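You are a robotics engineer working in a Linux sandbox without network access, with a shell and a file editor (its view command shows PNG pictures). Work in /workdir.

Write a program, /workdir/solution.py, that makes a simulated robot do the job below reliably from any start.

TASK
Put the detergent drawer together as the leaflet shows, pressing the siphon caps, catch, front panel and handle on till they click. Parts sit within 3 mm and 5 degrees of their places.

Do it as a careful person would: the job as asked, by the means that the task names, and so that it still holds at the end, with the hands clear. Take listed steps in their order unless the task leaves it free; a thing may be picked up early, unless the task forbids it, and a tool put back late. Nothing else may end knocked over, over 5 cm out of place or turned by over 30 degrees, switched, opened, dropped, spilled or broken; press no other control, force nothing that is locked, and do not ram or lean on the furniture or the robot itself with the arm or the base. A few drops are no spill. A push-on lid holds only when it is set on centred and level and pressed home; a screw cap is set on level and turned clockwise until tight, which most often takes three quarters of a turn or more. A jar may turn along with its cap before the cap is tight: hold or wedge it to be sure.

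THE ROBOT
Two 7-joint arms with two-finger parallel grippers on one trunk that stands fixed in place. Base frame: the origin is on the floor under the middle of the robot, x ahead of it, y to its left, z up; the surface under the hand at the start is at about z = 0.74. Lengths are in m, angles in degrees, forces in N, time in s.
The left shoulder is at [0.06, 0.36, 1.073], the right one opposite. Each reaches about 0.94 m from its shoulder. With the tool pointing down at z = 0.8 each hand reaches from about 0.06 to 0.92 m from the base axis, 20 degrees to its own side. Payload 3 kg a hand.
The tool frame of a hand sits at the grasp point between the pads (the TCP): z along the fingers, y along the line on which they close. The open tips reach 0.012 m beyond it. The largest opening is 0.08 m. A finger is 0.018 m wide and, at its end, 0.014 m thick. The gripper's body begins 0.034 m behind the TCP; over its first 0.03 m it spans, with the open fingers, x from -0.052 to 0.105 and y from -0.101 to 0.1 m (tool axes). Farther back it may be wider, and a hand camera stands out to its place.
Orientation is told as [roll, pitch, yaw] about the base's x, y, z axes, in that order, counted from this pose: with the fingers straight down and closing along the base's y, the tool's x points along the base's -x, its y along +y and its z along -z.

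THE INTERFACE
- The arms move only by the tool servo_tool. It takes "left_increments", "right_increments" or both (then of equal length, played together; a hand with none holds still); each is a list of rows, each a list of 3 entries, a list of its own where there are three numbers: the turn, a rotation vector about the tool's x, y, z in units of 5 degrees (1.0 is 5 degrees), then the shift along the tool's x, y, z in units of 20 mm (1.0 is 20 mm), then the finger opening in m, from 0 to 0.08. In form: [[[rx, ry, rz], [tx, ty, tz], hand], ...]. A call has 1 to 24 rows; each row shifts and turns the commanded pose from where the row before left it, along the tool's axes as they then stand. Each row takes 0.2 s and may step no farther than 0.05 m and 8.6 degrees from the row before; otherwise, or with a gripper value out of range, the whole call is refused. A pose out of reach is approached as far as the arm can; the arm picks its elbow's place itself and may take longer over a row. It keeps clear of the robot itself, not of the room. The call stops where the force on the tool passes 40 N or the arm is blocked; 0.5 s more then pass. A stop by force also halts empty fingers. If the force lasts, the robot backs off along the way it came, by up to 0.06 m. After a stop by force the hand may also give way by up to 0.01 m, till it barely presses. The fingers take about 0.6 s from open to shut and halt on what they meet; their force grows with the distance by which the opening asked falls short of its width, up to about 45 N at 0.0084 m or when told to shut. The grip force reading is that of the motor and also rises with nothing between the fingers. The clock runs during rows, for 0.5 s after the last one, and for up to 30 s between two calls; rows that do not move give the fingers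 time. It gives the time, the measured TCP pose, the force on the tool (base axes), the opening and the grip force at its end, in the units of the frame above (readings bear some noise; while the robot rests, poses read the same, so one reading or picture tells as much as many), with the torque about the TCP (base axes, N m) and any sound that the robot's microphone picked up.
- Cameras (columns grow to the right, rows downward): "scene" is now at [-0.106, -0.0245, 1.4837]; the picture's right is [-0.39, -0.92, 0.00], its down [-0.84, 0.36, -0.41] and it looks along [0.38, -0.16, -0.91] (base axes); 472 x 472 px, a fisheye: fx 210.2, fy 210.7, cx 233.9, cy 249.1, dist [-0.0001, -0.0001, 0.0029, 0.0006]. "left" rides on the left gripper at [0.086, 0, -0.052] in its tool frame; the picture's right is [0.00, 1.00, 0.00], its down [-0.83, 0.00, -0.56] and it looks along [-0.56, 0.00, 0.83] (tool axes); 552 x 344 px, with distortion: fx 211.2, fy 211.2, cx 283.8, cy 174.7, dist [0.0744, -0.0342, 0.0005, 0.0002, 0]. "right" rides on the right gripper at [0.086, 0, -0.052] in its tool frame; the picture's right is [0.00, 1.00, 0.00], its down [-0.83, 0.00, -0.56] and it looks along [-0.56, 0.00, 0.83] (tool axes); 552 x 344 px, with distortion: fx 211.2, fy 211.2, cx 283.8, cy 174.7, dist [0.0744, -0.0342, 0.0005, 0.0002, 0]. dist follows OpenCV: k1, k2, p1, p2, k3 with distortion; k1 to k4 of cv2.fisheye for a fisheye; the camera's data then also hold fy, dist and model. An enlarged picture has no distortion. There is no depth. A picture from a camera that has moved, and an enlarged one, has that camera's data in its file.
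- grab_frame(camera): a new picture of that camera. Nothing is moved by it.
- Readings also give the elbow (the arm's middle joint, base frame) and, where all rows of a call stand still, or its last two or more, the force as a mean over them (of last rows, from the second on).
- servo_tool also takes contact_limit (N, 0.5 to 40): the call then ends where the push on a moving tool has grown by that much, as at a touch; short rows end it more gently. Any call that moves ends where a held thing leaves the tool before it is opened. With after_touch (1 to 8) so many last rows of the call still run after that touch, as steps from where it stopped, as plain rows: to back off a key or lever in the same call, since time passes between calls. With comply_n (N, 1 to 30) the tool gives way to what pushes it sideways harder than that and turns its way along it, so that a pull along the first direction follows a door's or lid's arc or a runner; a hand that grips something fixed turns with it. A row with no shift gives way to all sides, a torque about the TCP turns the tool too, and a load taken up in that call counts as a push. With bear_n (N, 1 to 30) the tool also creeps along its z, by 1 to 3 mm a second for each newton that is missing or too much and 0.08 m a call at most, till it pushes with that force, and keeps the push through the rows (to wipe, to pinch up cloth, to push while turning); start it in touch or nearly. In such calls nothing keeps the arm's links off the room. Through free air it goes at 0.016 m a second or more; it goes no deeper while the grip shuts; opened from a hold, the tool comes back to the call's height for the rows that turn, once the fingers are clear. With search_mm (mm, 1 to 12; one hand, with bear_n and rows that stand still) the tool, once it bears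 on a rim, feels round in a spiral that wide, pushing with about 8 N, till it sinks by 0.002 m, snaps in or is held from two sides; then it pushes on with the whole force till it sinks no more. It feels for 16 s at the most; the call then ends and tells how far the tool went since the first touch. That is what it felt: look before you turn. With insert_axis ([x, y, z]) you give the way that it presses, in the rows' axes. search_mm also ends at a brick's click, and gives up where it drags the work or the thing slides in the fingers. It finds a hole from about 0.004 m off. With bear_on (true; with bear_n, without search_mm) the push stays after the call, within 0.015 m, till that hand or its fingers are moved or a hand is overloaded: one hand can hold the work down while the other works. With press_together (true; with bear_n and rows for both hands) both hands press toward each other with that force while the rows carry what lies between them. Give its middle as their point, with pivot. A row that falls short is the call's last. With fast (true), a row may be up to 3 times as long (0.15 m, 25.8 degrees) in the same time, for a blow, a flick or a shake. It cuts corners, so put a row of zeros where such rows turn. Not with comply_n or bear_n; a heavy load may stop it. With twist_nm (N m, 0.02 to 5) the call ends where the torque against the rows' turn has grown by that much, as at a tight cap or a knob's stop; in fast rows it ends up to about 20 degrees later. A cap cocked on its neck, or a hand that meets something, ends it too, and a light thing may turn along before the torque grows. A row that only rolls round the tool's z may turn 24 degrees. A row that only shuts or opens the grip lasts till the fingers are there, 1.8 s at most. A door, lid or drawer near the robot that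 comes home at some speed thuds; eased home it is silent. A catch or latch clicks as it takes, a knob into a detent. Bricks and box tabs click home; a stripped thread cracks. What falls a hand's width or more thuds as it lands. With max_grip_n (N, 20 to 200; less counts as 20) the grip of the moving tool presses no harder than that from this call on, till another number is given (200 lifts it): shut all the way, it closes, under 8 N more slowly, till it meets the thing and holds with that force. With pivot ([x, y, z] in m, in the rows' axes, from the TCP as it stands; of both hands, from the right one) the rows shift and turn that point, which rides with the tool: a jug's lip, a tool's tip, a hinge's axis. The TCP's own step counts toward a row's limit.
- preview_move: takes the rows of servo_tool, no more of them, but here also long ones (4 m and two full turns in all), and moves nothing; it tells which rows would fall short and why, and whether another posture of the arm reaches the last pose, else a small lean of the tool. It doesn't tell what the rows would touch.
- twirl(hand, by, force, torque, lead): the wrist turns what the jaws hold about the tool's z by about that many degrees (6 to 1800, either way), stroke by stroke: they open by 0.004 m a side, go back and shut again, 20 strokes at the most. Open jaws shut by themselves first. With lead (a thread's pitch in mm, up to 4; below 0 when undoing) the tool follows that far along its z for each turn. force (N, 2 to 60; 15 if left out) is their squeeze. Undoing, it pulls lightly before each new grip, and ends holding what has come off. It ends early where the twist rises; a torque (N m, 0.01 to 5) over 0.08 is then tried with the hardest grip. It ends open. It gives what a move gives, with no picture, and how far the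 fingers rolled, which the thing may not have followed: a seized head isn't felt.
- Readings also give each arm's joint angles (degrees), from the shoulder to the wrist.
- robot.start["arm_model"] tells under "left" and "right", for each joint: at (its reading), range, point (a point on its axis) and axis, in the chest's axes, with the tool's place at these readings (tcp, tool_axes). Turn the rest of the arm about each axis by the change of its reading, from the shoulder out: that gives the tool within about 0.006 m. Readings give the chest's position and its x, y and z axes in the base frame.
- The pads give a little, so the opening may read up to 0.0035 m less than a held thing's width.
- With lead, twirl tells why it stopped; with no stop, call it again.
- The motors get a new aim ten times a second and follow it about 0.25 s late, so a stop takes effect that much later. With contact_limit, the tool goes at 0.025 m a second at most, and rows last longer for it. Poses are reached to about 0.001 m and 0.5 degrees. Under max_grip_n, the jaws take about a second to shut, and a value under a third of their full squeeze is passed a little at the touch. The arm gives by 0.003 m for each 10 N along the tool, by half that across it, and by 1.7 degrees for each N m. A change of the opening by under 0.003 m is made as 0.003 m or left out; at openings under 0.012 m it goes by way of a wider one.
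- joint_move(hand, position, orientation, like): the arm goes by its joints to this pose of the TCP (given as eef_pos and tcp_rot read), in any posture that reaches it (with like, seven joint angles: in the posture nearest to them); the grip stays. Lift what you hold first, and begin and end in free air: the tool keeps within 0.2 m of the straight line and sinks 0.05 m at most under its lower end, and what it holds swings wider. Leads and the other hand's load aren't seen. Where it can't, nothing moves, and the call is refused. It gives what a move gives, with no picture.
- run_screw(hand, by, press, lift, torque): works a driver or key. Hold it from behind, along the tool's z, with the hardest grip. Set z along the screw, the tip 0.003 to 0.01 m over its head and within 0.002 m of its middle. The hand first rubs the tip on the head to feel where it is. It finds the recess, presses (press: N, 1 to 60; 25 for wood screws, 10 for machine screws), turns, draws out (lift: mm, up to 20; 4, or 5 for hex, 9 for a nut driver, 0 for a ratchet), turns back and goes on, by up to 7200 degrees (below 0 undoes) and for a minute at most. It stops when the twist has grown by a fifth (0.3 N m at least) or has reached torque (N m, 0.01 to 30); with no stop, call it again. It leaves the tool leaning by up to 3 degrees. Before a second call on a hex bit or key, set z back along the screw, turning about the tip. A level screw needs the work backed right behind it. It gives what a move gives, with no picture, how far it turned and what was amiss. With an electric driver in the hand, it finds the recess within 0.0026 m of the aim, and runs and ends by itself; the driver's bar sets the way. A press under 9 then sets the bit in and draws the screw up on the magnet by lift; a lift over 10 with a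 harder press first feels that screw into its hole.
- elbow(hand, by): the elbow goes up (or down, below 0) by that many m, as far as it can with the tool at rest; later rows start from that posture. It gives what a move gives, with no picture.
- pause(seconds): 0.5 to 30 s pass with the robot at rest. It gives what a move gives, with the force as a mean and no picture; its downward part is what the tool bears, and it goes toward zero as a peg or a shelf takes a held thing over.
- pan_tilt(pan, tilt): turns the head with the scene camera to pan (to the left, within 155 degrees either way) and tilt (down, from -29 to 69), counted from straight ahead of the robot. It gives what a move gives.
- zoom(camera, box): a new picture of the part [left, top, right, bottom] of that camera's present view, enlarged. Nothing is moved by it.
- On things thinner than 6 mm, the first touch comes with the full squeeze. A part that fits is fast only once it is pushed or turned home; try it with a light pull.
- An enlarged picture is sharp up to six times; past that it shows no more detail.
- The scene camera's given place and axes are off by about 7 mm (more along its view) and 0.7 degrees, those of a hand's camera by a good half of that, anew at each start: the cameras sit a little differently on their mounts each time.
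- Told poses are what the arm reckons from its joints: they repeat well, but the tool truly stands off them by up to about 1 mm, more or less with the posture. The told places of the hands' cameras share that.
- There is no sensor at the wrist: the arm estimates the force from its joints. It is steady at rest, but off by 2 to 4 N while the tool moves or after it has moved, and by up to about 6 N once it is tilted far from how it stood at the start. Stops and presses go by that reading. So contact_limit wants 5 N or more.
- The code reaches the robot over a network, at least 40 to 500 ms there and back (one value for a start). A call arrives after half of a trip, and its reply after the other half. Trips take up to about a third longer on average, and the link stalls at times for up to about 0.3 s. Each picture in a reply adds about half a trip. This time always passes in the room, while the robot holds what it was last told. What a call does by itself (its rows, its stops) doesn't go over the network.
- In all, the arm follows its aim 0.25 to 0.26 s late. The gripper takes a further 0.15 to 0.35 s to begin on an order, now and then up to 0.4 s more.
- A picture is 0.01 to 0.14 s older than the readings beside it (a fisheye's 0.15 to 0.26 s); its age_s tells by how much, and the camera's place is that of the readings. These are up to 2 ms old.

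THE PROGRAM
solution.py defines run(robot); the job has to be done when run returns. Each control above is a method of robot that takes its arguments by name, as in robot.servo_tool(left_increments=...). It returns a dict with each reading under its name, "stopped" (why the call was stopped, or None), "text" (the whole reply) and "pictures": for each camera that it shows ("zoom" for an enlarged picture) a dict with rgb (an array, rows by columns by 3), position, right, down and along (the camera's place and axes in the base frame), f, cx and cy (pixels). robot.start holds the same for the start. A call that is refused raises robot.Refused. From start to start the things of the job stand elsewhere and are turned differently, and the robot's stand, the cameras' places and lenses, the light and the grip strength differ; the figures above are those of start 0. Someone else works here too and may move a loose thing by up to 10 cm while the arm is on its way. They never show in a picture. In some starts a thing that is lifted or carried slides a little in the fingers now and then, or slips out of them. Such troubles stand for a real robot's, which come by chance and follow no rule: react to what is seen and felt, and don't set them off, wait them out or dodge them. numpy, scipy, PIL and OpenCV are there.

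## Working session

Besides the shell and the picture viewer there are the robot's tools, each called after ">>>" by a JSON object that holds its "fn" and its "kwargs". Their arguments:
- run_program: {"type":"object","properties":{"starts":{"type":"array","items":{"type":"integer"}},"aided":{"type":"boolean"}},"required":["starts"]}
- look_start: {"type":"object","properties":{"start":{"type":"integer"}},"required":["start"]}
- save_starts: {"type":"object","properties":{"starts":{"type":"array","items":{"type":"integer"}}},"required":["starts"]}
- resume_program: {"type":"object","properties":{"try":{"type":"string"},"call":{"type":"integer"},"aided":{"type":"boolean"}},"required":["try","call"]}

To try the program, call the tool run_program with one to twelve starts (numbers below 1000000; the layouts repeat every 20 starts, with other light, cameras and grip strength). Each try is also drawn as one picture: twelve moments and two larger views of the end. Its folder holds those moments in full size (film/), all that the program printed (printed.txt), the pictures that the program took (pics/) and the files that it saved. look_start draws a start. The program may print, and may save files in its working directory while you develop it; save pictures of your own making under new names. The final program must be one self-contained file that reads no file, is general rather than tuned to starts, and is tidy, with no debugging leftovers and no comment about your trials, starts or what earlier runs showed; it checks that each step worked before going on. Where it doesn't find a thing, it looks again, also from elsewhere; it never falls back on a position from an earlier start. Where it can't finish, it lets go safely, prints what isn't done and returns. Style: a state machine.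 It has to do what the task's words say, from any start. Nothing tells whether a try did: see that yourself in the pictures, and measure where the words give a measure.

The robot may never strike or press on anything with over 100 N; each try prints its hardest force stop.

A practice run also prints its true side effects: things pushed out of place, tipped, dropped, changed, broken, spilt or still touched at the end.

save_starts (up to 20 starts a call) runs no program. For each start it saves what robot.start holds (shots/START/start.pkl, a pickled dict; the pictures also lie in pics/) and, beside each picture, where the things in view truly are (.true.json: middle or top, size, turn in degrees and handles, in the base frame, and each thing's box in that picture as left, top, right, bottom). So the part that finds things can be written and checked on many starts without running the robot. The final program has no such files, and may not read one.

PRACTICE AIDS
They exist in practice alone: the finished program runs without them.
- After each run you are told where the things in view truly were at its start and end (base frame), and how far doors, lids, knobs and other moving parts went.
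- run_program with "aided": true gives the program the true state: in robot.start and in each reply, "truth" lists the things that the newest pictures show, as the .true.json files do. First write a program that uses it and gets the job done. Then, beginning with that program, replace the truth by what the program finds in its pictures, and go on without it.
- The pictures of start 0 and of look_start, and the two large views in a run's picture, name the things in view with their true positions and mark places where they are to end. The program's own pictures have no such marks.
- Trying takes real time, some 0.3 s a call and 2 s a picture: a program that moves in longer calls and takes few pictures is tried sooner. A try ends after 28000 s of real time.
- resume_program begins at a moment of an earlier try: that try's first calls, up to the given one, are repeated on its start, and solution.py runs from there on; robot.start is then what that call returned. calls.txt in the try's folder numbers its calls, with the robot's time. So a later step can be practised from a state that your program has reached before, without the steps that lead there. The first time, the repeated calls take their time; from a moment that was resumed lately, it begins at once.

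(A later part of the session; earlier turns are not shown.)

```bash
cd /workdir; cat src/50_world.py src/60_planner.py | tail -n +401
```

```text
                goal, strain = self.meeting(pick, take)
                yield replace(pick, goal=goal, rest=goal, then=take) if strain < self.limits.strain else None

    def onward(self, step, body, picks, stops):
        """The first move of a way from one of these picks to the seat, with these stops; None if there is none."""
        kind = step.kind
        if not stops:
            return self.seating(step, picks)
        if stops[0] == HANDED:
            moves = filter(None, itertools.islice(self.hand_overs(kind, picks, not (stops[1:] or kind.is_plate)), 60))
            moves = (replace(move, then=self.onward(step, body, [move.then], stops[1:])) for move in moves)
            return next((move for move in moves if move.then), None)
        moves = itertools.islice(self.set_downs(step, body, picks, kind.standing() if stops[0] == UPRIGHT else kind.lying()), 6)
        return next((move for move in moves if self.next_move(step, Body(body.shape, move.rest), [stops[1:]])), None)

    def next_move(self, step, body, ways):
        """The first move of the first of these ways that leads to the step's seat, or None."""
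        others = self.world.obstacles(but=[step.part])
        picks = functools.cache(lambda plain: self.picks(step.kind, body, others, plain))
        for stops in ways:
            plain = not stops and (not step.kind.is_plate or bool(picks(True)) or body.carrier is self.world.holder)
            if picks(plain) and (move := self.onward(step, body, picks(plain), stops)):
                return move
        return None

    def advance(self, step):
        """The next move of the step's own part, or None if there is no way as things stand."""
        ways = PLATE_WAYS if step.kind.is_plate else WAYS
        if step.part.carrier is self.world.holder and self.limits is EASY:
            ways = ways[:1]
        return (self.next_move(step, step.part, ways) or self.drag(step)) if self.seat_holds(step) else None

    def open_spot(self, arm):
        """The pose in which the arm's load, turned as it is, would touch the table at a free place."""
        load = arm.load
        spots, spare = self.free_spots(load.shape, self.world.obstacles())
        best = np.argmin(np.abs(arm.distance_to(spots) - 0.55) + 0.3 * np.linalg.norm(spots - load.centre(), axis=1)
                         - 2 * np.minimum(spare, 0.09))
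        return resting(load.shape, load.pose, *spots[best, :2], 0)

    def opens_way(self, step, poses):
        """Whether the step could go on if some bodies stood at other poses."""
        before = {body: body.local for body in poses}
        for body, pose in poses.items():
            body.pose = pose
        move = self.advance(step)
        for body, local in before.items():
            body.local = local
        return move is not None

    def removals(self, step):
        """Moves that take the step's part from where it is: to any free place, best to one where it stands."""
        picks = self.picks(step.kind, step.part, self.world.obstacles(but=[step.part]))
        for attitudes in (step.kind.standing(), step.kind.lying()):
            yield from itertools.islice(self.set_downs(step, step.part, picks, attitudes), 4)

    def clear_away(self, step):
        """A move that takes another part out of the step's way, or None."""
        world, places = self.world, [step.part.centre(), (self.world.shell.pose @ step.seat)[:3, 3]]
        near = [other for other in world.steps if other is not step and other.part and other.part not in world.drawer()
                and np.linalg.norm(other.part.centre() - places, axis=1).min() < 0.25]
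        plates = [other for other in near if other.part.carrier is world.holder]
        for group in [(other,) for other in near] + [plates[:count] for count in range(2, len(plates) + 1)]:
            gone = {other.part: raised(other.part.pose, -1) for other in group}
            for other in group if self.opens_way(step, gone) else ():
                if other.picture == step.picture and (move := self.advance(other)):
                    return move
                for move in self.removals(other):
                    if self.opens_way(step, gone | {other.part: move.rest}):
                        return move
        return None

    def touches(self, part):
        """The moves that set shut fingertips on top of the part, the easiest first."""
        points, normals, _ = part.shape.surface(80, np.random.default_rng(0))
        points = apply(part.pose, points[normals @ part.pose[2, :3] > 0.5])
        tools = [raised(tool_pose(point, yaw), TIP) for point in points for yaw in range(0, 360, 20)]
        moves = [Move(arm, part, inv(part.pose) @ tool, np.eye(4), 0.0, 0.0, strain + 30 * np.linalg.norm(tool[:2, 3] - part.centre()[:2]))
                 for arm in self.rig.arms for tool, strain in zip(tools, strains_with_hover(arm, tools)) if strain < self.limits.strain]
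        return sorted(moves, key=lambda move: move.cost)

    def drag(self, step):
        """A move that draws a loose part out from between other things under the fingertips, or None."""
        part, others = step.part, self.world.obstacles(but=[step.part])
        if part.corners()[:, 2].min() > TABLE + 2.5 * MM or (self.limits is EASY and not step.kind.is_plate):
            return None
        room, ways = clearance(part, others, 0.09), []
        for length, bearing in itertools.product((0.06, 0.12, 0.2), range(0, 360, 8)):
            path = [shift(*apply(turn("z", bearing), (way, 0, 0))) @ part.pose for way in np.arange(0.02, length + MM, 0.02)]
            end = Body(part.shape, path[-1])
            gain = clearance(end, others, 0.09) - room
            if gain > 0.015 and self.world.table.inland(end.corners()).min() > 0.03:
                if all(clearance(Body(part.shape, raised(pose, 4 * MM)), others, MM) > 0 for pose in path):
                    ways.append((0.2 * length - gain, path))
        touches = [move for move in (self.touches(part) if ways else []) if has_room(move.tool(), 0.0, others)]
        for _, path in sorted(ways, key=lambda way: way[0])[:20]:
            for move in touches[:100]:
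                tools = [pose @ move.hold for pose in path]
                if all(has_room(tool, 0.0, others) for tool in tools) and strains(move.arm, tools).max() < self.limits.strain:
                    return replace(move, goal=path[-1], rest=path[-1])
        return None

    def plan(self, step):
        """The next move for the step, or None. The arms go toward their limits only where nothing else will do."""
        for self.limits in (EASY, TIGHT):
            if move := self.advance(step) or self.clear_away(step) or self.slide(step):
                return move
        return None

    def reach_excess(self, shell_poses):
        """For each pose of the shell: how far the worst remaining seat lies beyond an arm's easy reach."""
        excess = []
        for step in self.world.steps:
            if not step.done:
                arms = self.rig.arms
                if step.part and step.part.carrier is self.world.holder:
                    arms = [min(arms, key=lambda arm: arm.distance_to(step.part.centre()))]
                seats = (shell_poses @ step.seat)[:, :3, 3]
                excess.append(np.min([np.abs(arm.distance_to(seats) - 0.56) - 0.16 for arm in arms], 0))
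        return np.maximum(np.max(excess, 0), 0)

    def slide(self, step):
        """A move that slides the shell to where the step can be done, or None."""
        world, shell, start = self.world, self.world.shell, self.world.shell.pose
        others = world.obstacles(but=world.drawer())
        picks = [pick for pick in self.picks(SHELL, shell, world.obstacles(but=[shell])) if lean_of(pick.hold) < 24]
        shifts = np.arange(-0.22, 0.23, 0.02)
        steps = np.array(list(itertools.product(shifts, shifts, range(-90, 91, 15))))
        goals = np.array([shift(x, y) @ start @ turn("z", yaw) for x, y, yaw in steps])
        costs = 6 * self.reach_excess(goals) + np.hypot(steps[:, 0], steps[:, 1]) + np.abs(steps[:, 2]) / 500
        tried = [np.zeros(3)]
        for i in np.argsort(costs)[:3000]:
            x, y, yaw = steps[i]
            path = (Body(shell.shape, shift(x * s, y * s) @ start @ turn("z", yaw * s)) for s in (1, 0.75, 0.5, 0.25))
            if np.linalg.norm((steps[i] - tried) / (0.035, 0.035, 20), axis=1).min() < 1 or len(tried) > 30:
                continue
            if all(world.table.inland(b.corners()).min() > 0.02 and clearance(b, others, 0.012) > 0.01 for b in path):
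                tried.append(steps[i])
                pick = next((p for p in picks if strains(p.arm, [goals[i] @ p.hold])[0] < 3
                             and has_room(goals[i] @ p.hold, p.opening, others)), None)
                if pick and self.opens_way(step, {shell: goals[i]}):
                    return replace(pick, goal=goals[i], rest=goals[i])
        return None

    def bulk(self, arm, tool):
        """The hand and its load at a pose."""
        return [hand_body(tool, arm.opening)] + ([Body(arm.load.shape, tool @ arm.load.local)] if arm.load else [])

    def headroom(self, arm, tool):
        """How far the hand and its load are above the height at which they can travel."""
        top = max([TABLE + CRUISE] + [part.corners()[:, 2].max() + 0.02 for part in self.world.parts(None)])
        return min(body.corners()[:, 2].min() for body in self.bulk(arm, tool)) - top

    def passes_leaflet(self, arm, tool, margin):
        return all(clearance(body, self.world.leaflet, 2 * margin) > margin for body in self.bulk(arm, tool))

    def route(self, arm, goal):
        """Poses that lead up, over everything on the table and down to the goal."""
        start = arm.aim
        if np.linalg.norm((goal - start)[:2, 3]) < 0.02 and gap(start, goal)[1] < 10:
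            return arm.between(start, goal)
        inward = shift(-0.09, 0, 0.02)
        for drawn_in in (False, True):
            ends = [raised(pose, max(0.0, -self.headroom(arm, pose))) for pose in (start, goal)]
            sag = max(0.0, -min(self.headroom(arm, pose) for pose in arm.between(*ends)))
            up, over = (raised(pose, sag) for pose in ends)
            stations = [start, up] + [inward @ up, inward @ over] * drawn_in + [over, goal]
            path = [pose for a, b in itertools.pairwise(stations) for pose in arm.between(a, b) + [b] * (b is up or b is over)]
            if strains(arm, path).max() < 8 and all(self.passes_leaflet(arm, pose, 0.01) for pose in path[:-1]):
                break
        return path

    def crowds(self, arm, path):
        """Whether the path comes near the other arm."""
        return arm.apart(arm.solve(path)[0]).min() < 0.04

    def vantage(self, arm, target, distances, elevations, fault, alone=False):
        """The best tool pose for a look at the target, given what is faulty about each eye point; None if none."""
        tools = [arm.aim]
        for bearing, distance, elevation in itertools.product(range(0, 360, 20), distances, elevations):
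            eye = target + apply(turn("z", bearing) @ turn("y", -elevation), (distance, 0, 0))
            tool = tool_pose((0, 0, 0), bearing + 180, np.clip(elevation - 54, -12, 25))
            tools.append(shift(*(eye - apply(tool, CAMERA_IN_TOOL))) @ tool)
        joints, strain = arm.solve(tools)
        usable = (strain < 1.5) & (alone | (arm.apart(joints) > 0.05))
        sight = unit(apply(inv(arm.aim), target) - CAMERA_IN_TOOL)
        usable[0] &= abs(sight[1]) < 0.15 and -0.9 < sight[0] < 0
        costs = {}
        for i in np.flatnonzero(usable):
            if self.headroom(arm, tools[i]) > 0 and self.passes_leaflet(arm, tools[i], 0.03):
                distance, angle = gap(tools[i], arm.aim)
                costs[i] = fault(apply(tools[i], CAMERA_IN_TOOL)) + strain[i] + 0.5 * distance + angle / 600 + 0.15 * (i > 0)
        for i in sorted(costs, key=costs.get)[:6]:
            if i == 0 or alone or not self.crowds(arm, self.route(arm, tools[i])):
                return tools[i]
        return None
```

```bash
cd /workdir; cat src/70_job.py
```

```text
# ---------------------------------------------------------------- the job

# Points of view for a survey, for the left hand (mirrored for the right): position, yaw and pitch.
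STATIONS = [((0.62, 0.22, 1.08), 0, 25), ((0.70, 0.28, 1.08), -70, 15),
            ((0.58, 0.42, 1.02), 20, 25), ((0.44, 0.2, 1.04), 0, 15),
            ((0.74, 0.4, 1.0), -20, 10), ((0.5, 0.3, 1.14), -45, 20)]
# Sideways offsets (mm) that are tried in turn when a part meets a rim instead of going in.
RETRIES = [(0, 0), (0, 0), (0.9, 0.5), (-0.9, -0.5), (0.9, -0.5), (-0.9, 0.5), (1.8, 0), (-1.8, 0), (0, 1.2), (0, -1.2)]
MOST_VISITS, MOST_SURVEYS = 14, 6       # for each step of the leaflet


class Job:
    """The state machine. Each state is a method that returns the next one."""

    def __init__(self, robot):
        self.rig, self.world = Rig(robot), World()
        self.planner, self.visits = Planner(self.rig, self.world), collections.Counter()
        self.move, self.calibrated, self.jams, self.clicks = None, False, 0, 0

    def run(self, state):
        while state:
            self.visits[state, self.step] += 1
            if self.visits[state, self.step] > (MOST_SURVEYS if state == self.survey else MOST_VISITS):
                state = self.give_up
            try:
                state = state()
            except Slipped:
                state = self.dropped
            except self.rig.robot.Refused as refusal:
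                print("Refused:", refusal)
                state = None if state == self.give_up else self.survey

    @property
    def step(self):
        return next((step for step in self.world.steps if not step.done), None)

    @property
    def moved(self):
        """The step whose part the present move takes; None if it takes the shell."""
        return next((step for step in self.world.steps if step.part is self.move.body), None)

    @property
    def missing(self):
        """A step whose part is missing and can still be searched for, or None."""
        return next((step for step in self.world.steps if step.part is None and step.places), None)

    @property
    def needs_click(self):
        return self.step.kind.bite > 0 and self.rig.clicks == self.clicks

    # ---- shared actions

    def rise(self, arm):
        """Goes straight up till the hand is well clear of everything."""
        arm.glide(raised(arm.aim, max(0.0, 0.06 - self.planner.headroom(arm, arm.aim))))

    def travel(self, arm, goal):
        """Goes to the goal through free air, after sending the other arm away if it is in the way.
        Returns why it was stopped, or None."""
        other = self.rig.other(arm)
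        if arm.drift() > 40:
            self.rise(arm)
            arm.unfold(arm.aim)
        if goal is not arm.parking and self.planner.crowds(arm, self.planner.route(arm, goal)):
            self.travel(other, other.parking)
        stopped = arm.play(self.planner.route(arm, goal))
        if stopped == "fell short" and self.planner.headroom(arm, arm.pose) > -0.01:
            arm.unfold(arm.parking)
            stopped = arm.play(self.planner.route(arm, goal))
        if not stopped and arm.drift() > 20:
            self.rig.call("elbow", hand=arm.name, by=0.3)
        return stopped

    def close_on(self, move):
        """Goes in and shuts the fingers. Returns whether they hold something of the right width."""
        arm = move.arm
        arm.opening = move.opening
        arm.home_in(move.tool(0.045))
        if arm.lower(move.tool(), 8, 5 * MM) > 2.5 * MM:
            return False
        arm.grip(0)
        return max(SHUT, move.width - 7 * MM) < arm.width < move.width + 4 * MM

    def release(self):
        """Opens the fingers and draws them clear."""
        arm = self.move.arm
        arm.load = None
        arm.grip(self.move.opening)
        arm.glide(backed(arm.aim, HOVER), 0.015)

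    def lay_down(self, goal, rest):
        """Lowers the held part from above its goal till it touches, and lets go. It then comes to rest."""
        arm, part = self.move.arm, self.move.body
        arm.lower(raised(goal, -1.5 * MM) @ inv(part.local), 6)
        part.carrier, part.local = None, rest
        self.moved.put(part)
        self.release()

    def look_round(self, target, arms, distances, elevations, views=()):
        """Adds a view of the target by each of the arms in turn, each from a side that is new to it."""
        views = list(views)
        for arm in arms:
            sides = [unit((view.told[:3, 3] - target)[:2]) for view in views if view.lens is arm.lens]

            def fault(eye):
                alike = (unit((eye - target)[:2]) @ side for side in sides)
                return 6 * np.linalg.norm(eye - target) + 2 * max(alike, default=0)
            arm.opening = OPEN
            post = self.planner.vantage(arm, target, distances, elevations, fault, alone=True)
            if post is not None and not self.travel(arm, post):
                views.append(arm.look())
        return views

    def observe(self, arm, target, part):
        """An enlarged view of the part from across the holding hand's own view, by the other hand; or none."""
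        other, own = self.rig.other(arm), unit((apply(arm.pose, CAMERA_IN_TOOL) - target)[:2])
        points = apply(part.pose, part.shape.points[::max(1, len(part.shape.points) // 40)])
        screens = [arm.hand()] + self.world.leaflet

        def fault(eye):
            hidden = np.any([screen.hides(points, eye) for screen in screens], 0).mean()
            return 3 * (unit((eye - target)[:2]) @ own) ** 2 + 4 * hidden + 3 * np.linalg.norm(eye - target)
        other.opening = OPEN
        post = self.planner.vantage(other, target, (0.3, 0.38, 0.46, 0.56), (18, 26, 36), fault)
        if post is None or (post is not other.aim and self.travel(other, post)):
            return []
        return [other.look(np.vstack([part.corners(), target + box(*[(-0.05, 0.05)] * 2, (-0.07, 0))]))]

    def measure_in_hand(self, views):
        """Fits the held part to the views, allowing for more and more slip. Returns whether it was seen."""
        arm, part = self.move.arm, self.move.body
        start, found = part.pose, [(0.2, part.pose)]
        for slip, swing in ((1.5, 2), (5, 12), (10, 30)):
            part.pose = start
            score = fit(part, views, slide_in(arm.pose, part, slip, swing), self.world.known())
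            found.append((score - 0.01 * slip, part.pose))
        score, part.pose = max(found, key=lambda entry: entry[0])
        return score > 0.2

    def press_down(self, arm, limits):
        """Presses harder and harder till a click is heard."""
        for limit in limits:
            if self.needs_click:
                arm.lower(raised(arm.aim, -0.018), limit, 1.5 * MM)

    def withdraw(self):
        for arm in self.rig.arms:
            arm.opening = OPEN
            self.travel(arm, arm.parking)

    # ---- states: finding things

    def survey(self):
        """Looks over the table from above, from more and more places till everything is found."""
        views = []
        for position, yaw, pitch in STATIONS:
            for arm in self.rig.arms:
                arm.opening = arm.opening if arm.load else OPEN
                self.travel(arm, tool_pose(np.multiply(position, (1, arm.side, 1)), yaw * arm.side, pitch))
            for arm in self.rig.arms:
                views.append(arm.look())
                views[-1].hidden_by += [Body(a.load.shape, a.load.pose) for a in self.rig.arms if a.load]
                if len(views) <= 2 and not self.calibrated:
                    views[-1].learn_cast()
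            if len(views) % 4 == 0 and self.world.find_fixtures(views):
                self.world.settle(views, [] if self.calibrated else [arm.lens for arm in self.rig.arms])
                if not self.calibrated:
                    self.world.take_stock(views)
                    if not self.calibrate(views):
                        return self.survey
                if self.world.take_stock(views) or len(views) == 2 * len(STATIONS):
                    return self.carry if any(arm.load for arm in self.rig.arms) else self.plan
        return self.survey

    def calibrate(self, views):
        """Adds close views of the shell from different sides and fits the lenses. Returns whether all agree."""
        left, right = self.rig.arms
        close = self.look_round(self.world.shell.centre(), (left, left, right, right), (0.24, 0.3, 0.38), (40, 60))
        self.calibrated = min(self.world.settle(views + close, [left.lens, right.lens])) > 0.22
        if not self.calibrated:
            left.lens.error, right.lens.error = np.zeros((2, 7))
        return self.calibrated

    def dropped(self):
        """The part has left the fingers."""
        self.world.lose(self.moved)
        self.move.arm.load = None
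        self.rise(self.move.arm)
        return self.search

    def search(self):
        """Looks for a missing part from close by and from all sides."""
        step = self.missing
        place = np.r_[step.places[0].centre()[:2], TABLE + 0.02]
        near = min(self.rig.arms, key=lambda arm: arm.distance_to(place))
        views = self.look_round(place, [near] * 4, (0.24, 0.3, 0.38), (50, 70))
        if not self.world.confirm(views, place):
            return self.survey
        del step.places[0]
        return self.plan if views and self.world.find(step, views, place) else self.survey

    # ---- states: taking and carrying

    def plan(self):
        if self.step is None:
            return self.finish
        if self.missing:
            return self.search
        if self.step.part is None:
            return self.survey
        if self.step.part.carrier is self.world.shell and not self.step.askew:
            return self.push
        self.move, self.jams = self.planner.plan(self.step), 0
        if self.move is None:
            return self.survey
        self.world.steps.sort(key=lambda step: (step.picture, not step.done, step is not self.moved))
        return self.approach if self.move.width else self.drag

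    def approach(self):
        """Hovers over the thing and looks whether it is where it was thought to be."""
        move, world, step = self.move, self.world, self.moved
        move.arm.opening = OPEN
        if self.travel(move.arm, move.tool(HOVER)):
            return self.survey
        before, view = move.tool(), move.arm.look()
        fixture = move.body.carrier if step else world.shell
        if fixture and not world.sight(fixture, [view]):
            return self.survey
        if step and not world.examine(step, view):
            world.lose(step)
            return self.search
        if step and step.doubtful and len(step.views) < 3:
            step.views = self.look_round(move.body.centre(), [move.arm] * 2, (0.22, 0.3), (45, 60), step.views)
            return self.plan
        distance, angle = gap(before, move.tool())
        unmoved = distance < 0.012 and angle < 14
        roomy = has_room(move.tool(), move.opening, world.obstacles(), self.planner.limits.margin - 1.5 * MM)
        return self.grasp if unmoved and roomy else self.plan

    def grasp(self):
        if self.close_on(self.move):
            return self.lift if self.moved else self.slide
        self.release()
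        return self.approach

    def slide(self):
        """Slides the shell over the table to where the hands can work on it."""
        arm, shell = self.move.arm, self.world.shell
        hold, start = inv(shell.pose) @ arm.aim, shell.pose
        yaw, way = heading(inv(start) @ self.move.goal), (self.move.goal - start)[:3, 3]
        count = int(max(np.linalg.norm(way) / 0.008, abs(yaw) / 3)) + 1
        arm.play([shift(*way * s) @ start @ turn("z", yaw * s) @ hold for s in np.arange(1, count + 1) / count])
        there = arm.pose @ inv(hold)
        shell.pose = on_table(*there[:2, 3], heading(there))
        self.release()
        return self.plan if self.world.sight(shell, [arm.look()]) else self.survey

    def drag(self):
        """Draws a part out into the open under the shut fingertips."""
        move, arm = self.move, self.move.arm
        arm.opening = 0.0
        if not self.travel(arm, move.tool(HOVER)):
            arm.lower(move.tool(-0.015), 6, 5 * MM)
            arm.glide(move.goal @ inv(move.body.pose) @ arm.aim, 0.008, bear_n=6)
            arm.aim, move.body.pose = arm.pose, move.goal
            arm.glide(raised(arm.aim, HOVER), 0.015)
        self.world.lose(self.moved)
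        return self.search

    def lift(self):
        move, arm, part = self.move, self.move.arm, self.move.body
        local = move.ease @ inv(arm.pose) @ part.pose
        part.carrier, part.local = arm, shift(y=-(local @ move.hold)[1, 3]) @ local
        arm.load, self.clicks, self.moved.pushes, self.moved.askew = part, self.rig.clicks, 0, False
        if arm.glide(raised(arm.aim, 0.04), 0.008):
            self.world.lose(self.moved)
            self.release()
            return self.search
        return self.carry

    def carry(self):
        """Brings the part to just above its goal."""
        move, rise = self.move, 0.0 if self.move.then else 0.035
        goal = self.world.shell.pose @ move.rest if move.goal is None else move.goal
        if move.goal is None:
            rise = max(rise, max(body.corners()[:, 2].max() for body in self.world.drawer()) + 9 * MM - goal[2, 3])
        if move.then:
            self.travel(move.then.arm, move.then.arm.parking)
        if self.travel(move.arm, raised(goal, rise) @ inv(move.body.local)):
            return self.survey
        return self.align if move.goal is None else self.hand_over if move.then else self.set_down

    def hand_over(self):
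        """The other hand takes the part from the one that holds it out."""
        giver, part = self.move.arm, self.move.body
        take = replace(self.move.then, body=part)
        own = giver.look(part.corners())
        take.arm.opening = OPEN
        if not self.measure_in_hand([own]) or take.arm.glide(take.tool(2 * HOVER)) or take.arm.glide(take.tool(HOVER)):
            return self.put_down
        self.measure_in_hand([own, take.arm.look()])
        giver.load = None
        if clearance(hand_body(take.tool(), take.opening), [giver.hand()]) < 4 * MM or not self.close_on(take):
            take.arm.grip(take.opening)
            take.arm.glide(take.tool(2 * HOVER))
            giver.load = part
            return self.put_down
        part.ride(None)
        giver.grip(self.move.opening)
        giver.glide(giver.aim @ shift(z=-HOVER), 0.015)
        self.travel(giver, giver.parking)
        self.move = take
        return self.lift

    def set_down(self):
        """Puts the part on the table, to be taken again in another way."""
        move, arm, part = self.move, self.move.arm, self.move.body
        self.measure_in_hand([arm.look(part.corners())])
        if not has_room(move.goal @ inv(part.local), move.opening, self.world.obstacles(), 0.0, 3 * MM):
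            return self.put_down
        arm.home_in(raised(move.goal, 0.025) @ inv(part.local))
        self.lay_down(move.goal, move.rest)
        return self.plan

    def put_down(self):
        """Puts down a part that sits badly in the fingers, just as it hangs."""
        arm, step, goal = self.move.arm, self.moved, self.planner.open_spot(self.move.arm)
        self.travel(arm, raised(goal, 0.05) @ inv(step.part.local))
        self.lay_down(raised(goal, -0.02), goal)
        self.world.lose(step)
        return self.search

    # ---- states: seating

    def align(self):
        """Measures the shell and the held part together, with both hands' cameras."""
        arm, part, world = self.move.arm, self.move.body, self.world
        whole, bodies, before = arm.look(), world.known() + [part], part.local
        if not world.sight(world.shell, [whole], [part]):
            return self.survey
        seated = Body(part.shape, world.shell.pose @ self.move.rest)
        views = [arm.look(np.vstack([part.corners(), seated.corners()]))]
        for view in self.observe(arm, part.centre(), part):
            if pin(view, world.shell, spread(1.5, 1.5, 0.2, 0.3), bodies) > 0.22:
                views.append(view)
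        if not self.measure_in_hand(views):
            self.jams += 1
            return self.align if self.jams % 2 else self.put_down
        whole.play = views[0].play = 0.2
        adjust({world.shell: spread(1, 0.4, 0.05, 0.5), part: slide_in(arm.pose, part, 1, 1)}, [whole] + views, bodies)
        if not (move := self.planner.reseating(self.step, self.move)):
            return self.put_down
        self.move, (distance, angle) = move, gap(inv(before), inv(part.local))
        return self.insert if distance < 6 * MM and angle < 5 else self.carry

    def insert(self):
        """Lowers the part into its guides, and lifts it again if it meets a rim."""
        move, arm, kind, shell = self.move, self.move.arm, self.step.kind, self.world.shell
        offset = shell.pose[:3, :2] @ RETRIES[self.jams % len(RETRIES)] * MM
        goal = way = shift(*offset) @ shell.pose @ move.rest @ inv(move.body.local)
        arm.home_in(raised(goal, arm.aim[2, 3] - goal[2, 3]))
        for back, height in kind.detour:
            way = shift(*shell.pose[:3, 1] * back * MM) @ goal
            if arm.lower(raised(way, height * MM), 8) > 1.5 * MM:
                break
        depth = move.early or -2.5 * MM
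        height = arm.lower(raised(way, depth), 8) + depth
        if height < max(kind.bite * MM, move.early + 2.5 * MM):
            return self.let_go if move.early else self.press
        self.jams += 1
        arm.glide(raised(arm.aim, kind.entry * MM + 8 * MM - height), 0.008)
        return self.carry

    def press(self):
        self.press_down(self.move.arm, (20, 31))
        return self.let_go

    def let_go(self):
        part = self.move.body
        part.carrier, part.local = self.world.shell, self.move.rest
        self.release()
        return self.push if self.needs_click else self.check

    def check(self):
        """Looks whether the part sits in its place."""
        arm, step, world = self.move.arm, self.step, self.world
        arm.grip(OPEN)
        view = arm.look()
        if not world.sight(world.shell, [view]):
            return self.survey
        seen = Body(step.part.shape, step.part.pose)
        score = fit(seen, [view], spread(0.7, 0.7, 0.7, 1), world.known(but=[step.part]))
        distance, angle = gap(seen.pose, step.part.pose)
        step.done = score > 0.25 and distance < 3 * MM and angle < 4
        return self.plan

    def push(self):
        """Presses the part home with the shut fingertips, and feels whether it stands as high as it should."""
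        step, kind = self.step, self.step.kind
        if not (move := self.planner.pushing(step)):
            return self.give_up
        arm, goal = move.arm, move.tool()
        goal[:3, 3] = apply(step.part.pose, np.array(kind.crown) * MM) - goal[:3, 2] * TIP
        arm.opening = 0.0
        if self.travel(arm, raised(goal, 0.05)) or arm.home_in(raised(goal, 0.05)):
            return self.survey
        if arm.lower(raised(goal, -6 * MM), 8) > 3 * MM:
            self.press_down(arm, (20, 31, 38))
        level = abs(arm.pose[2, 3] - goal[2, 3]) < 3 * MM
        arm.glide(raised(arm.aim, HOVER), 0.015)
        step.pushes += 1
        step.done = level and (not self.needs_click or step.pushes > 1)
        if not step.done:
            self.world.lose(step)
        return self.plan

    # ---- states: the end

    def finish(self):
        self.withdraw()
        print("The drawer is put together.")

    def give_up(self):
        """Puts down what a hand holds, withdraws and tells what is not done."""
        print("Not done:", ", ".join(step.name for step in self.world.steps if not step.done))
        if self.move and self.move.arm.load:
            with contextlib.suppress(Slipped):
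                self.put_down()
            self.move.arm.load = None
        self.withdraw()


def run(robot):
    job = Job(robot)
    job.run(job.survey)
```

```bash
cd /workdir; cat src/30_views.py src/35_finding.py
```

```text
# ---------------------------------------------------------------- pictures and edge fitting

@dataclass(eq=False)
class Lens:
    """What has been learnt about one camera: its mount's error, focal error and colour cast."""
    error: np.ndarray = field(default_factory=lambda: np.zeros(7))
    cast: np.ndarray = field(default_factory=lambda: np.zeros(2))


LENS_SPREAD = np.array([4 * MM] * 3 + [0.007] * 3 + [0.002])
WOBBLE = np.array([0.4 * MM] * 3 + [0.001] * 3)


def likeness(chroma, colour):
    """From 0 to 1: how well each chroma value fits a colour, which shade makes paler."""
    colour = np.array(colour, np.float32)
    size = float(colour @ colour)
    share = np.clip(chroma @ colour / size, 0.7, 1.8)[..., None] if size > 0.1 else 1.0
    spread = 0.11 + 0.09 * size ** 0.5
    return np.exp(-0.5 * ((chroma - share * colour) ** 2).sum(-1) / spread ** 2)


class View:
    """One picture of a hand camera, with what is needed to project into it."""

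    def __init__(self, picture, lens, hidden_by=()):
        self.lens, self.hidden_by, self.wobble, self.play = lens, list(hidden_by), np.zeros(6), 1.0
        self.rgb = np.asarray(picture["rgb"])
        self.size = np.array(self.rgb.shape[1::-1])
        self.told = shift(*picture["position"])
        axes = np.array([picture["right"], picture["down"], picture["along"]], float).T
        self.told[:3, :3] = Rotation.from_matrix(axes).as_matrix()
        self.f, self.middle = float(picture["f"]), np.array([picture["cx"], picture["cy"]], float)
        self.bend = tuple(picture.get("dist", (0.0, 0.0))[:2])
        self.smooth = cv2.GaussianBlur(self.rgb.astype(np.float32), (0, 0), 0.8) + 8
        self.unexplained = np.ones(self.rgb.shape[:2], np.float32)

    def pose(self):
        return self.told @ twist(self.lens.error[:6]) @ twist(self.wobble)

    def chroma(self, colours):
        return np.log(colours[..., ::2] / colours[..., 1:2]) - self.lens.cast.astype(np.float32)

    def project(self, points):
        """Pixels and depths of points in the base frame."""
        local = apply(inv(self.pose()), points)
        flat = local[..., :2] / np.maximum(local[..., 2:], 1e-3)
        square = np.minimum((flat ** 2).sum(-1, keepdims=True), 2.2)
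        flat = flat * (1 + self.bend[0] * square + self.bend[1] * square ** 2)
        return flat * self.f * (1 + self.lens.error[6]) + self.middle, local[..., 2]

    def inside(self, pixels, margin=0):
        return ((pixels >= margin) & (pixels <= self.size - 1 - margin)).all(-1)

    def sample(self, pixels, image=None):
        pixels = pixels.astype(np.float32)
        image = self.smooth if image is None else image
        return cv2.remap(image, pixels[..., 0], pixels[..., 1], cv2.INTER_LINEAR, borderMode=cv2.BORDER_REPLICATE)

    def learn_cast(self):
        """Takes the lens's colour cast from the mat."""
        for _ in range(2):
            chroma = self.chroma(self.smooth)
            mat = chroma[(chroma[..., 0] < -0.12) & (chroma[..., 1] < 0)]
            if len(mat) > 2000:
                self.lens.cast = self.lens.cast + np.median(mat, axis=0) - MAT

    def shares(self):
        """For each colour, how surely each pixel has that one rather than another."""
        chroma = self.chroma(self.smooth)
        fits = np.array([likeness(chroma, colour) ** 2 for colour in COLOURS])
        return dict(zip(COLOURS, (fits / (fits.sum(0) + 0.003)).astype(np.float32)))

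    def explain(self, bodies):
        """Notes the pixels that lie on the edges and creases of these bodies."""
        points = np.vstack([apply(body.pose, body.shape.outline) for body in bodies])
        for body in bodies:
            points = points[~body.hides(points, self.pose()[:3, 3], -0.3 * MM)]
        pixels, depth = self.project(points)
        self.unexplained = np.ones(self.rgb.shape[:2], np.float32)
        for pixel in np.round(4 * pixels[self.inside(pixels) & (depth > 0.02)]).astype(int).tolist():
            cv2.circle(self.unexplained, pixel, 7, 0.0, -1, shift=2)

    def covered(self, bodies, margin):
        """The pixels that show these bodies, grown by the margin, or a hand."""
        mask = np.zeros(self.rgb.shape[:2], np.uint8)
        for body in list(bodies) + self.hidden_by:
            for piece in body.shape.pieces:
                first, second = np.triu_indices(min(len(piece), 8), 1)
                along = np.linspace(0, 1, 3 + int(body.shape.radius / 0.03))[:, None, None]
                points = np.vstack([piece, *(piece[first] * along + piece[second] * (1 - along))])
                pixels, depth = self.project(apply(body.pose, points))
                ahead = (depth > 0.01) & (np.abs(pixels - self.middle) < 8 * self.f).all(1)
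                if ahead.sum() > 2:
                    hull = cv2.convexHull(np.round(pixels[ahead]).astype(np.int32))
                    grown = (1.5 * MM if body in self.hidden_by else margin) * self.f / np.median(depth[ahead])
                    cv2.fillConvexPoly(mask, hull, 1)
                    cv2.polylines(mask, [hull], True, 1, int(np.clip(2 * grown, 1, 80)))
        return mask


class Trace:
    """A body's visible edge points in one view, each with the picture's edges found across it."""
    PEAKS = 4

    def __init__(self, view, body, others, reach, most=400):
        self.view, self.body = view, body
        shape, eye = body.shape, view.pose()[:3, 3]
        toward = unit(apply(inv(body.pose), eye) - shape.points)
        facing = np.stack([(shape.one * toward).sum(1), (shape.two * toward).sum(1)], 1)
        rim = (facing > 0).sum(1) == 1
        world = apply(body.pose, shape.points)
        pixels, depth = view.project(world)
        keep = (rim | (shape.sharp & (facing > 0).all(1))) & view.inside(pixels, 4) & (depth > 0.02)
        keep = np.flatnonzero(keep & (np.abs((shape.tangents * toward).sum(1)) < 0.95))
        thinning = max(1.0, len(keep) / (2 * most))
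        keep = keep[np.arange(0, len(keep) - 0.5, thinning).astype(int)]
        keep = keep[~body.hides(world[keep], eye)]
        for other in others:
            if other is not body:
                keep = keep[~other.hides(world[keep], eye)]
        for other in view.hidden_by:
            keep = keep[~other.hides(world[keep], eye, 1.5 * MM)]
        self.count, self.index = len(keep), keep
        self.world, self.pixels, self.rim = world[keep], pixels[keep], rim[keep]
        self.scale = view.f / depth[keep]
        self.length = shape.step * thinning
        if self.count:
            self._search(facing[keep], reach)

    def _search(self, facing, reach):
        view, shape, axes = self.view, self.body.shape, self.body.pose[:3, :3]
        one, two = shape.one[self.index] @ axes.T, shape.two[self.index] @ axes.T
        first = np.where(self.rim, facing[:, 0] > 0, one[:, 2] > two[:, 2])[:, None]
        main, other = np.where(first, one, two), np.where(first, two, one)
        along = view.project(self.world + shape.tangents[self.index] @ axes.T * MM)[0] - self.pixels
        outward = unit(other - main * (main * other).sum(1, keepdims=True))
        normal = unit(along[:, ::-1] * (1, -1))
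        side = ((view.project(self.world + outward * MM)[0] - self.pixels) * normal).sum(1, keepdims=True)
        self.normal = np.where(side < 0, -normal, normal)

        span = int(np.clip(reach * np.median(self.scale), 3, 90)) + 4
        across = np.arange(-span, span + 1.0)
        line = self.pixels[:, None] + self.normal[:, None] * across[:, None]
        stride = along * np.where(shape.sharp[self.index], 0.4, 0.2)[:, None] * shape.step / MM
        colours = np.mean([view.sample(line + k * stride[:, None]) for k in (-1, -0.5, 0, 0.5, 1)], 0)
        slope = colours[:, 2:] - colours[:, :-2]
        steep = np.linalg.norm(slope, axis=2)
        before, here, after = steep[:, 1:-3], steep[:, 2:-2], steep[:, 3:-1]
        peak = (here > before) & (here >= after) & view.inside(line[:, 3:-3], 2)
        offset = across[3:-3] + 0.5 * (after - before) / np.maximum(2 * here - before - after, 1e-6)

        own = likeness(view.chroma(colours), shape.colour)
        darker = np.log(colours[:, 1:-5].sum(2) / colours[:, 5:-1].sum(2))
        lit = (main[:, 2] > 0.7) & (~self.rim | (shape.colour == WHITE))
        contrast = np.where(lit[:, None], np.maximum(darker, -0.15 * darker), 0.8 * np.abs(darker))
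        contrast = contrast + self.rim[:, None] * 0.4 * np.maximum(own[:, :-6] - own[:, 6:], 0)
        fitting = np.maximum(own[:, :-6], own[:, 1:-5])
        strength = peak * np.minimum(1, 0.1 + 2 * fitting) * contrast ** 2 / (contrast ** 2 + 0.08 ** 2)
        strength *= 0.5 + 0.5 * contrast / (contrast + 0.25)
        best = np.argsort(-strength, axis=1)[:, :self.PEAKS + span // 12]
        self.strength = np.take_along_axis(strength, best, 1)
        self.offset = np.where(self.strength > 0, np.take_along_axis(offset, best, 1), 1e3)
        self.noise = np.hypot(0.5, 0.3 * MM * self.scale)

    def gradients(self):
        """Pixels that each edge moves for a step of the body (base axes) and of the lens."""
        camera = self.view.pose()
        local = apply(inv(camera), self.world)
        radial = (self.normal * local[:, :2]).sum(1)
        pull = np.c_[self.normal, -radial / local[:, 2]] * self.scale[:, None]
        force = pull @ camera[:3, :3].T
        by_body = np.c_[force, np.cross(self.world - self.body.centre(), force)]
        return by_body, np.c_[-pull, -np.cross(local, pull), radial * self.scale]

    def matches(self, moved=0.0, slack=0.0):
        """The weight and offset of the best edge near each point, after it has moved by so many pixels."""
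        width = np.hypot(self.noise * 1.3, slack * self.scale)[:, None]
        rest = self.offset - np.asarray(moved)[..., None]
        weight = self.strength * np.exp(-0.5 * (rest / width) ** 2)
        total = weight.sum(-1) + 1e-9
        return weight.max(-1), (weight * rest).sum(-1) / total

    def trust(self):
        return min(1.0, self.length / 0.012) / self.noise ** 2


def nudged(body, step):
    """The body's pose after a shift and a turn about its centre, both in base axes."""
    about = shift(*body.centre())
    return about @ twist(step) @ inv(about) @ body.pose


def offset_from(body, pose):
    """The step that leads from the given pose to the body's."""
    about = shift(*apply(pose, body.shape.middle))
    return untwist(inv(about) @ body.pose @ inv(pose) @ about)


def spread(across, up, tilt, yaw):
    """How far a pose may be off, as a matrix: sideways and upward in mm, tilted and turned in degrees."""
    return np.diag(np.r_[np.array([across, across, up]) * MM, np.radians([tilt, tilt, yaw])])


def slide_in(tool, body, slip, swing):
    """How far a body may be off in the fingers: it slips (mm) and swings (degrees) between the pads."""
    axes, lever = tool[:3, :3], body.centre() - tool[:3, 3]
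    turns = axes * np.radians([0.7, swing, 0.7])
    return np.block([[axes * np.array([slip, 0.6, slip]) * MM, np.cross(turns.T, lever).T], [np.zeros((3, 3)), turns]])


def traces_of(body, views, others, reach):
    return [t for t in (Trace(v, body, others, reach) for v in views) if t.count >= 5]


def edge_score(body, views, others=()):
    """The share of the body's visible edges that the pictures show, and their length."""
    traces = traces_of(body, views, others, 1.5 * MM)
    length = sum(t.count * t.length for t in traces)
    return sum(t.matches()[0].sum() * t.length for t in traces) / max(length, 1e-6), length


def fit(body, views, doubt, others=(), tries=60):
    """Moves the body to where its edges suit the views best, within the doubt. Returns the edge score."""
    start, sizes = body.pose.copy(), np.linalg.norm(doubt, axis=1)
    reach = 2 * (sizes[:3].max() + sizes[3:].max() * body.shape.radius * 0.7)
    random = np.random.default_rng(0)
    coarse = np.geomspace(max(reach / 5, 0.4 * MM), 0.3 * MM, 9)
    for count, slacks in ((tries, coarse), (1, (0.6 * MM, 0.3 * MM, 0, 0)), (1, (0, 0))):
        traces = traces_of(body, views, others, reach if count > 1 else 2.5 * MM)
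        if not traces:
            return 0.0
        slopes = [t.gradients()[0] @ doubt for t in traces]
        done = np.linalg.solve(doubt, offset_from(body, start))
        steps = random.normal(size=(count, 6)) * (np.arange(count) > 0)[:, None]
        for slack in slacks:
            normal, target, gain = np.tile(np.eye(6), (count, 1, 1)), -(done + steps), 0.0
            for trace, slope in zip(traces, slopes):
                weight, rest = trace.matches(steps @ slope.T, slack)
                gain = gain + weight.sum(1) * trace.length / 0.012
                weight = weight * trace.trust()
                normal += (weight @ (slope[:, :, None] * slope[:, None]).reshape(-1, 36)).reshape(-1, 6, 6)
                target += (weight * rest) @ slope
            steps = steps + np.linalg.solve(normal, target[..., None])[..., 0]
        best = np.argmax(gain - 0.05 * ((done + steps) ** 2).sum(1))
        body.pose = nudged(body, doubt @ steps[best])
    return edge_score(body, views, others)[0]


def support(body, views, others=()):
    """The length of the body's edges that the views bear out beyond chance, each view being fitted on its own."""
    total = 0.0
    for view in views:
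        seen = Body(body.shape, body.pose)
        fit(seen, [view], spread(0.7, 0.3, 0.2, 1), others, 6)
        for trace in traces_of(seen, [view], others, 1.5 * MM):
            total += (trace.matches()[0] - 0.2) @ view.sample(trace.pixels[None], view.unexplained)[0] * trace.length
    return total


def pin(view, body, doubt, others=()):
    """Moves the view, not the body, till the body's edges suit it. Returns the edge score."""
    seen = Body(body.shape, body.pose.copy())
    score = fit(seen, [view], doubt, [other for other in others if other is not body])
    view.wobble = untwist(inv(view.told @ twist(view.lens.error[:6])) @ body.pose @ inv(seen.pose) @ view.pose())
    return score


def adjust(doubts, views, others=(), lenses=(), slacks=(0.6 * MM, 0.3 * MM, 0)):
    """Fits the bodies and the given lenses together. Each view may stand off its told place a little."""
    bodies, lenses = list(doubts), list(lenses)
    starts = [b.pose.copy() for b in bodies]
    others = bodies + [other for other in others if other not in bodies]
    scales = block_diag(*doubts.values(), *[np.diag(LENS_SPREAD)] * len(lenses), *[np.diag(WOBBLE * v.play) for v in views])
    at_lens = 6 * len(bodies)
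    at_view = at_lens + 7 * len(lenses)
    for slack in slacks:
        done = [offset_from(b, s) for b, s in zip(bodies, starts)] + [k.error for k in lenses] + [v.wobble for v in views]
        done = np.linalg.solve(scales, np.concatenate(done))
        traces, slopes = [], []
        for i, body in enumerate(bodies):
            for trace in traces_of(body, views, others, 2.5 * slack + 2 * MM):
                by_body, by_lens = trace.gradients()
                k = at_view + 6 * views.index(trace.view)
                slope = np.zeros((trace.count, len(scales)))
                slope[:, 6 * i:6 * i + 6], slope[:, k:k + 6] = by_body, by_lens[:, :6]
                if trace.view.lens in lenses:
                    j = at_lens + 7 * lenses.index(trace.view.lens)
                    slope[:, j:j + 7] = by_lens
                traces.append(trace)
                slopes.append(slope @ scales)
        step = np.zeros(len(scales))
        for _ in range(5):
            normal, target = np.eye(len(scales)), -(done + step)
            for trace, slope in zip(traces, slopes):
                weight, rest = trace.matches(slope @ step, slack)
                normal += slope.T @ (slope * (weight * trace.trust())[:, None])
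                target += slope.T @ (weight * trace.trust() * rest)
            step += np.linalg.solve(normal, target)
        step = scales @ step
        for body, pose in [(body, nudged(body, step[6 * i:6 * i + 6])) for i, body in enumerate(bodies)]:
            body.pose = pose
        for i, lens in enumerate(lenses):
            lens.error = lens.error + step[at_lens + 7 * i:at_lens + 7 * i + 7]
        for i, view in enumerate(views):
            view.wobble = view.wobble + step[at_view + 6 * i:at_view + 6 * i + 6]


# ---------------------------------------------------------------- finding things

class Chart:
    """Views laid flat on a patch of the table, less what the known bodies and the hands hide."""

    def __init__(self, views, known=(), middle=(0.72, 0.0), half=(0.46, 0.8), cell=4 * MM, margin=6 * MM):
        self.views, self.cell = views, cell
        axes = [m + cell * np.arange(-round(h / cell), round(h / cell) + 1) for m, h in zip(middle, half)]
        self.grid = np.stack(np.meshgrid(*axes, indexing="ij"), -1)
        self.masks = [view.covered(known, margin) for view in views]

    def layers(self, colour, height=0.0):
        """For each view, how surely each cell shows the colour at this height; NaN where it is not seen."""
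        points = np.dstack([self.grid, np.full(self.grid.shape[:2], TABLE + height)])
        layers = []
        for view, mask in zip(self.views, self.masks):
            pixels, depth = view.project(points)
            seen = view.inside(pixels) & (depth > 0.02) & (view.sample(pixels, mask) == 0)
            layers.append(np.where(seen, view.sample(pixels, view.shares[colour]), np.nan))
        return np.array(layers)

    def somewhere(self, colour, heights=(0.0,), unseen=0.0):
        return np.nan_to_num(np.fmax.reduce(np.vstack([self.layers(colour, h) for h in heights])), nan=unseen)

    def everywhere(self, colour, heights=(0.0,), unseen=0.0):
        return np.nan_to_num(np.fmin.reduce(np.vstack([self.layers(colour, h) for h in heights])), nan=unseen)

    def cells(self, points):
        return (np.asarray(points)[..., :2] - self.grid[0, 0]) / self.cell

    def lookup(self, image, points):
        index = np.round(self.cells(points)).astype(int).clip(0, np.array(image.shape) - 1)
        return image[index[..., 0], index[..., 1]]

    def best_place(self, patterns, yaws, reach):
        """Where patterns (a map, and a region as a test of x and y) fit best. Returns the pose and the mean fit."""
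        steps = self.cell * np.arange(-round(reach / self.cell), round(reach / self.cell) + 1)
        offsets = np.dstack(np.meshgrid(steps, steps, indexing="ij"))
        best = None, -1.0
        for yaw in yaws:
            x, y = np.moveaxis(offsets @ turn("z", yaw)[:2, :2], 2, 0)
            score = sum(cv2.filter2D(image, -1, (region(x, y) / region(x, y).sum()).astype(np.float32),
                                     borderType=cv2.BORDER_CONSTANT) for image, region in patterns) / len(patterns)
            if score.max() > best[1]:
                best = on_table(*self.grid[np.unravel_index(score.argmax(), score.shape)], yaw), score.max()
        return best

    def shadow(self, body, view):
        """The cells that the body hides in this view."""
        eye, image = view.pose()[:3, 3], np.zeros(self.grid.shape[:2], np.float32)
        for piece in body.shape.pieces:
            rays = apply(body.pose, piece) - eye
            cells = self.cells(eye + rays * (TABLE - eye[2]) / np.minimum(rays[:, 2:], -0.01))
            middle = cells.mean(0)
            cells = cells - 0.4 * unit(cells - middle)
            cv2.fillConvexPoly(image, cv2.convexHull(np.round(cells[:, ::-1] * 8).astype(np.int32)), 1.0, shift=3)
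        return image


def band(half_x, half_y, inner, outer):
    """The region between two margins around a rectangle."""
    def region(x, y):
        beyond = np.maximum(np.abs(x) - half_x, np.abs(y) - half_y)
        return (beyond > inner) & (beyond < outer)
    return region


def find_leaflet(views):
    """The standing leaflet, by its lower edge."""
    chart = Chart(views)
    edge = band(1.0, 0.21, 0.004, 0.025)
    patterns = [(chart.everywhere(WHITE, unseen=0.5), lambda x, y: (x > 0.004) & (x < 0.03) & (np.abs(y) < 0.206)),
                (chart.somewhere(MAT, unseen=0.5), lambda x, y: (x < -0.004) & (x > -0.02) & (np.abs(y) < 0.23)),
                (chart.somewhere(MAT, unseen=0.5), lambda x, y: (x > 0) & (x < 0.08) & edge(x, y))]
    pose, score = chart.best_place(patterns, np.arange(-40, 41, 2), 0.26)
    return Body(SHAPES["leaflet"], pose) if score > 0.7 else None


def find_box(name, views, known):
    """The shell or the holder, by its footprint; which end is the front is left open."""
    chart = Chart(views, known)
    if name == "shell":
        half, heights = (0.08, 0.11), (0.0, 0.05)
        inside = 1 - np.maximum(chart.somewhere(MAT, heights, 0.5), chart.somewhere(WOOD, heights))
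    else:
        half, heights = (0.115, 0.08), (0.005,)
        inside = chart.somewhere(WOOD, heights, 0.4)
    patterns = [(inside, band(*half, -0.03, -0.002)), (chart.somewhere(MAT, heights, 0.5), band(*half, 0.002, 0.016))]
    pose, score = chart.best_place(patterns, np.arange(0, 180, 3), 0.17)
    return Body(SHAPES[name], pose) if score > 0.72 else None


class Table:
    """Where the table top is, and what stands on it besides the known bodies."""

    def __init__(self, views, known):
        self.chart = chart = Chart(views, known, margin=0.012)
        mat = chart.somewhere(MAT, unseen=-1.0)
        sure = cv2.morphologyEx((mat > 0.7).astype(np.uint8), cv2.MORPH_OPEN, np.ones((7, 7), np.uint8))
        top = cv2.fillConvexPoly(np.zeros_like(sure), cv2.convexHull(cv2.findNonZero(sure)), 1)
        self.to_edge = cv2.distanceTransform(np.pad(top, 1), cv2.DIST_L2, 5)[1:-1, 1:-1] * chart.cell
        strange = ((mat >= 0) & (mat < 0.3) & (self.to_edge > 0.012)).astype(np.uint8)
        count, labels = cv2.connectedComponents(cv2.morphologyEx(strange, cv2.MORPH_OPEN, np.ones((8, 8), np.uint8)))
        self.clutter = []
        for label in range(1, count):
            outline = cv2.convexHull(chart.grid[labels == label].astype(np.float32))[:, 0]
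            middle = outline.mean(0)
            shape = Shape([prism((outline - middle) / MM, "z", (0, 105))], step=8.0)
            self.clutter.append(Body(shape, on_table(*middle, 0)))

    def inland(self, points):
        """How far each point lies from the table's edge."""
        return self.chart.lookup(self.to_edge, points)


def resting(shape, rest, x, y, yaw):
    """The pose of a shape that rests on the table in the given attitude, with its middle over x, y."""
    pose = turn("z", yaw) @ rest
    middle = apply(pose, shape.middle)
    return shift(x - middle[0], y - middle[1], TABLE - apply(pose, shape.corners)[:, 2].min()) @ pose


def match_outline(kind, views, known, seed):
    """The resting poses near the seed whose outlines cover the most of the part's colour, best first.
    Each comes with a measure of how well the colour fills its outline and ends there."""
    shape = kind.shape
    chart = Chart(views, known, seed, [2.4 * shape.radius] * 2, shape.radius / 24, 3 * MM)
    layers = chart.layers(shape.colour)
    used = np.argsort(np.isnan(layers[:, 36:-36, 36:-36]).mean((1, 2)))[:3]
    evidence = np.pad(np.nan_to_num(2 * layers - 1, nan=-0.1), ((0, 0), (16, 16), (16, 16))).astype(np.float32)

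    def place(rest, yaw):
        body = Body(shape, resting(shape, rest, *seed, yaw))
        shadows = {i: chart.shadow(body, views[i]) for i in used}
        score = sum(cv2.matchTemplate(evidence[i], shadows[i], cv2.TM_CCORR) for i in used)
        row, column = np.unravel_index(score.argmax(), score.shape)
        area = sum((shadows[i] * ~np.isnan(layers[i])).sum() for i in used) + 0.3 * shadows[used[0]].sum()
        beyond = [cv2.dilate(shadows[i], np.ones((17, 17))) > cv2.dilate(shadows[i], np.ones((9, 9))) for i in used]
        spill = np.concatenate([evidence[i, row:, column:][:len(ring), :len(ring)][ring] for i, ring in zip(used, beyond)])
        body.pose = shift(*(np.array([row, column]) - 16) * chart.cell) @ body.pose
        return score.max(), score.max() / max(area, 1) - 2 * np.maximum(spill, 0).sum() / max(len(spill), 1), body

    rough = sorted(((place(rest, yaw)[0], rest, yaw) for rest, yaws in kind.rests for yaw in yaws), key=lambda entry: -entry[0])
    return sorted((place(rest, yaw + by) for _, rest, yaw in rough[:12] for by in (-5, 0, 5)), key=lambda entry: -entry[0])


def spot(kind, views, known, table=None, near=None):
    """The likeliest resting poses of a part of this kind, apart from the known bodies; none if it is not seen."""
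    chart = Chart(views, known) if near is None else Chart(views, known, near[:2], (0.16, 0.16))
    layers = chart.layers(kind.shape.colour, 0.012)
    mean = np.nansum(layers, 0) / np.maximum((~np.isnan(layers)).sum(0), 1)
    if table is not None:
        mean = mean * (table.inland(chart.grid) > 0.008)
    size = 2 * round(0.35 * kind.shape.radius / chart.cell) + 1
    mean = cv2.GaussianBlur(mean.astype(np.float32), (2 * size + 1, 2 * size + 1), size / 2)
    peaks = np.argwhere((mean > 0.15) & (mean == cv2.dilate(mean, np.ones((2 * size + 1,) * 2, np.uint8))))
    best = []
    for peak in sorted(peaks, key=lambda p: -mean[tuple(p)])[:6]:
        found = match_outline(kind, views, known, chart.grid[tuple(peak)])
        if found and found[0][1] > 0.2 and (not best or found[0][1] > best[0][1]):
            best = found
    return [body for _, _, body in best]
```

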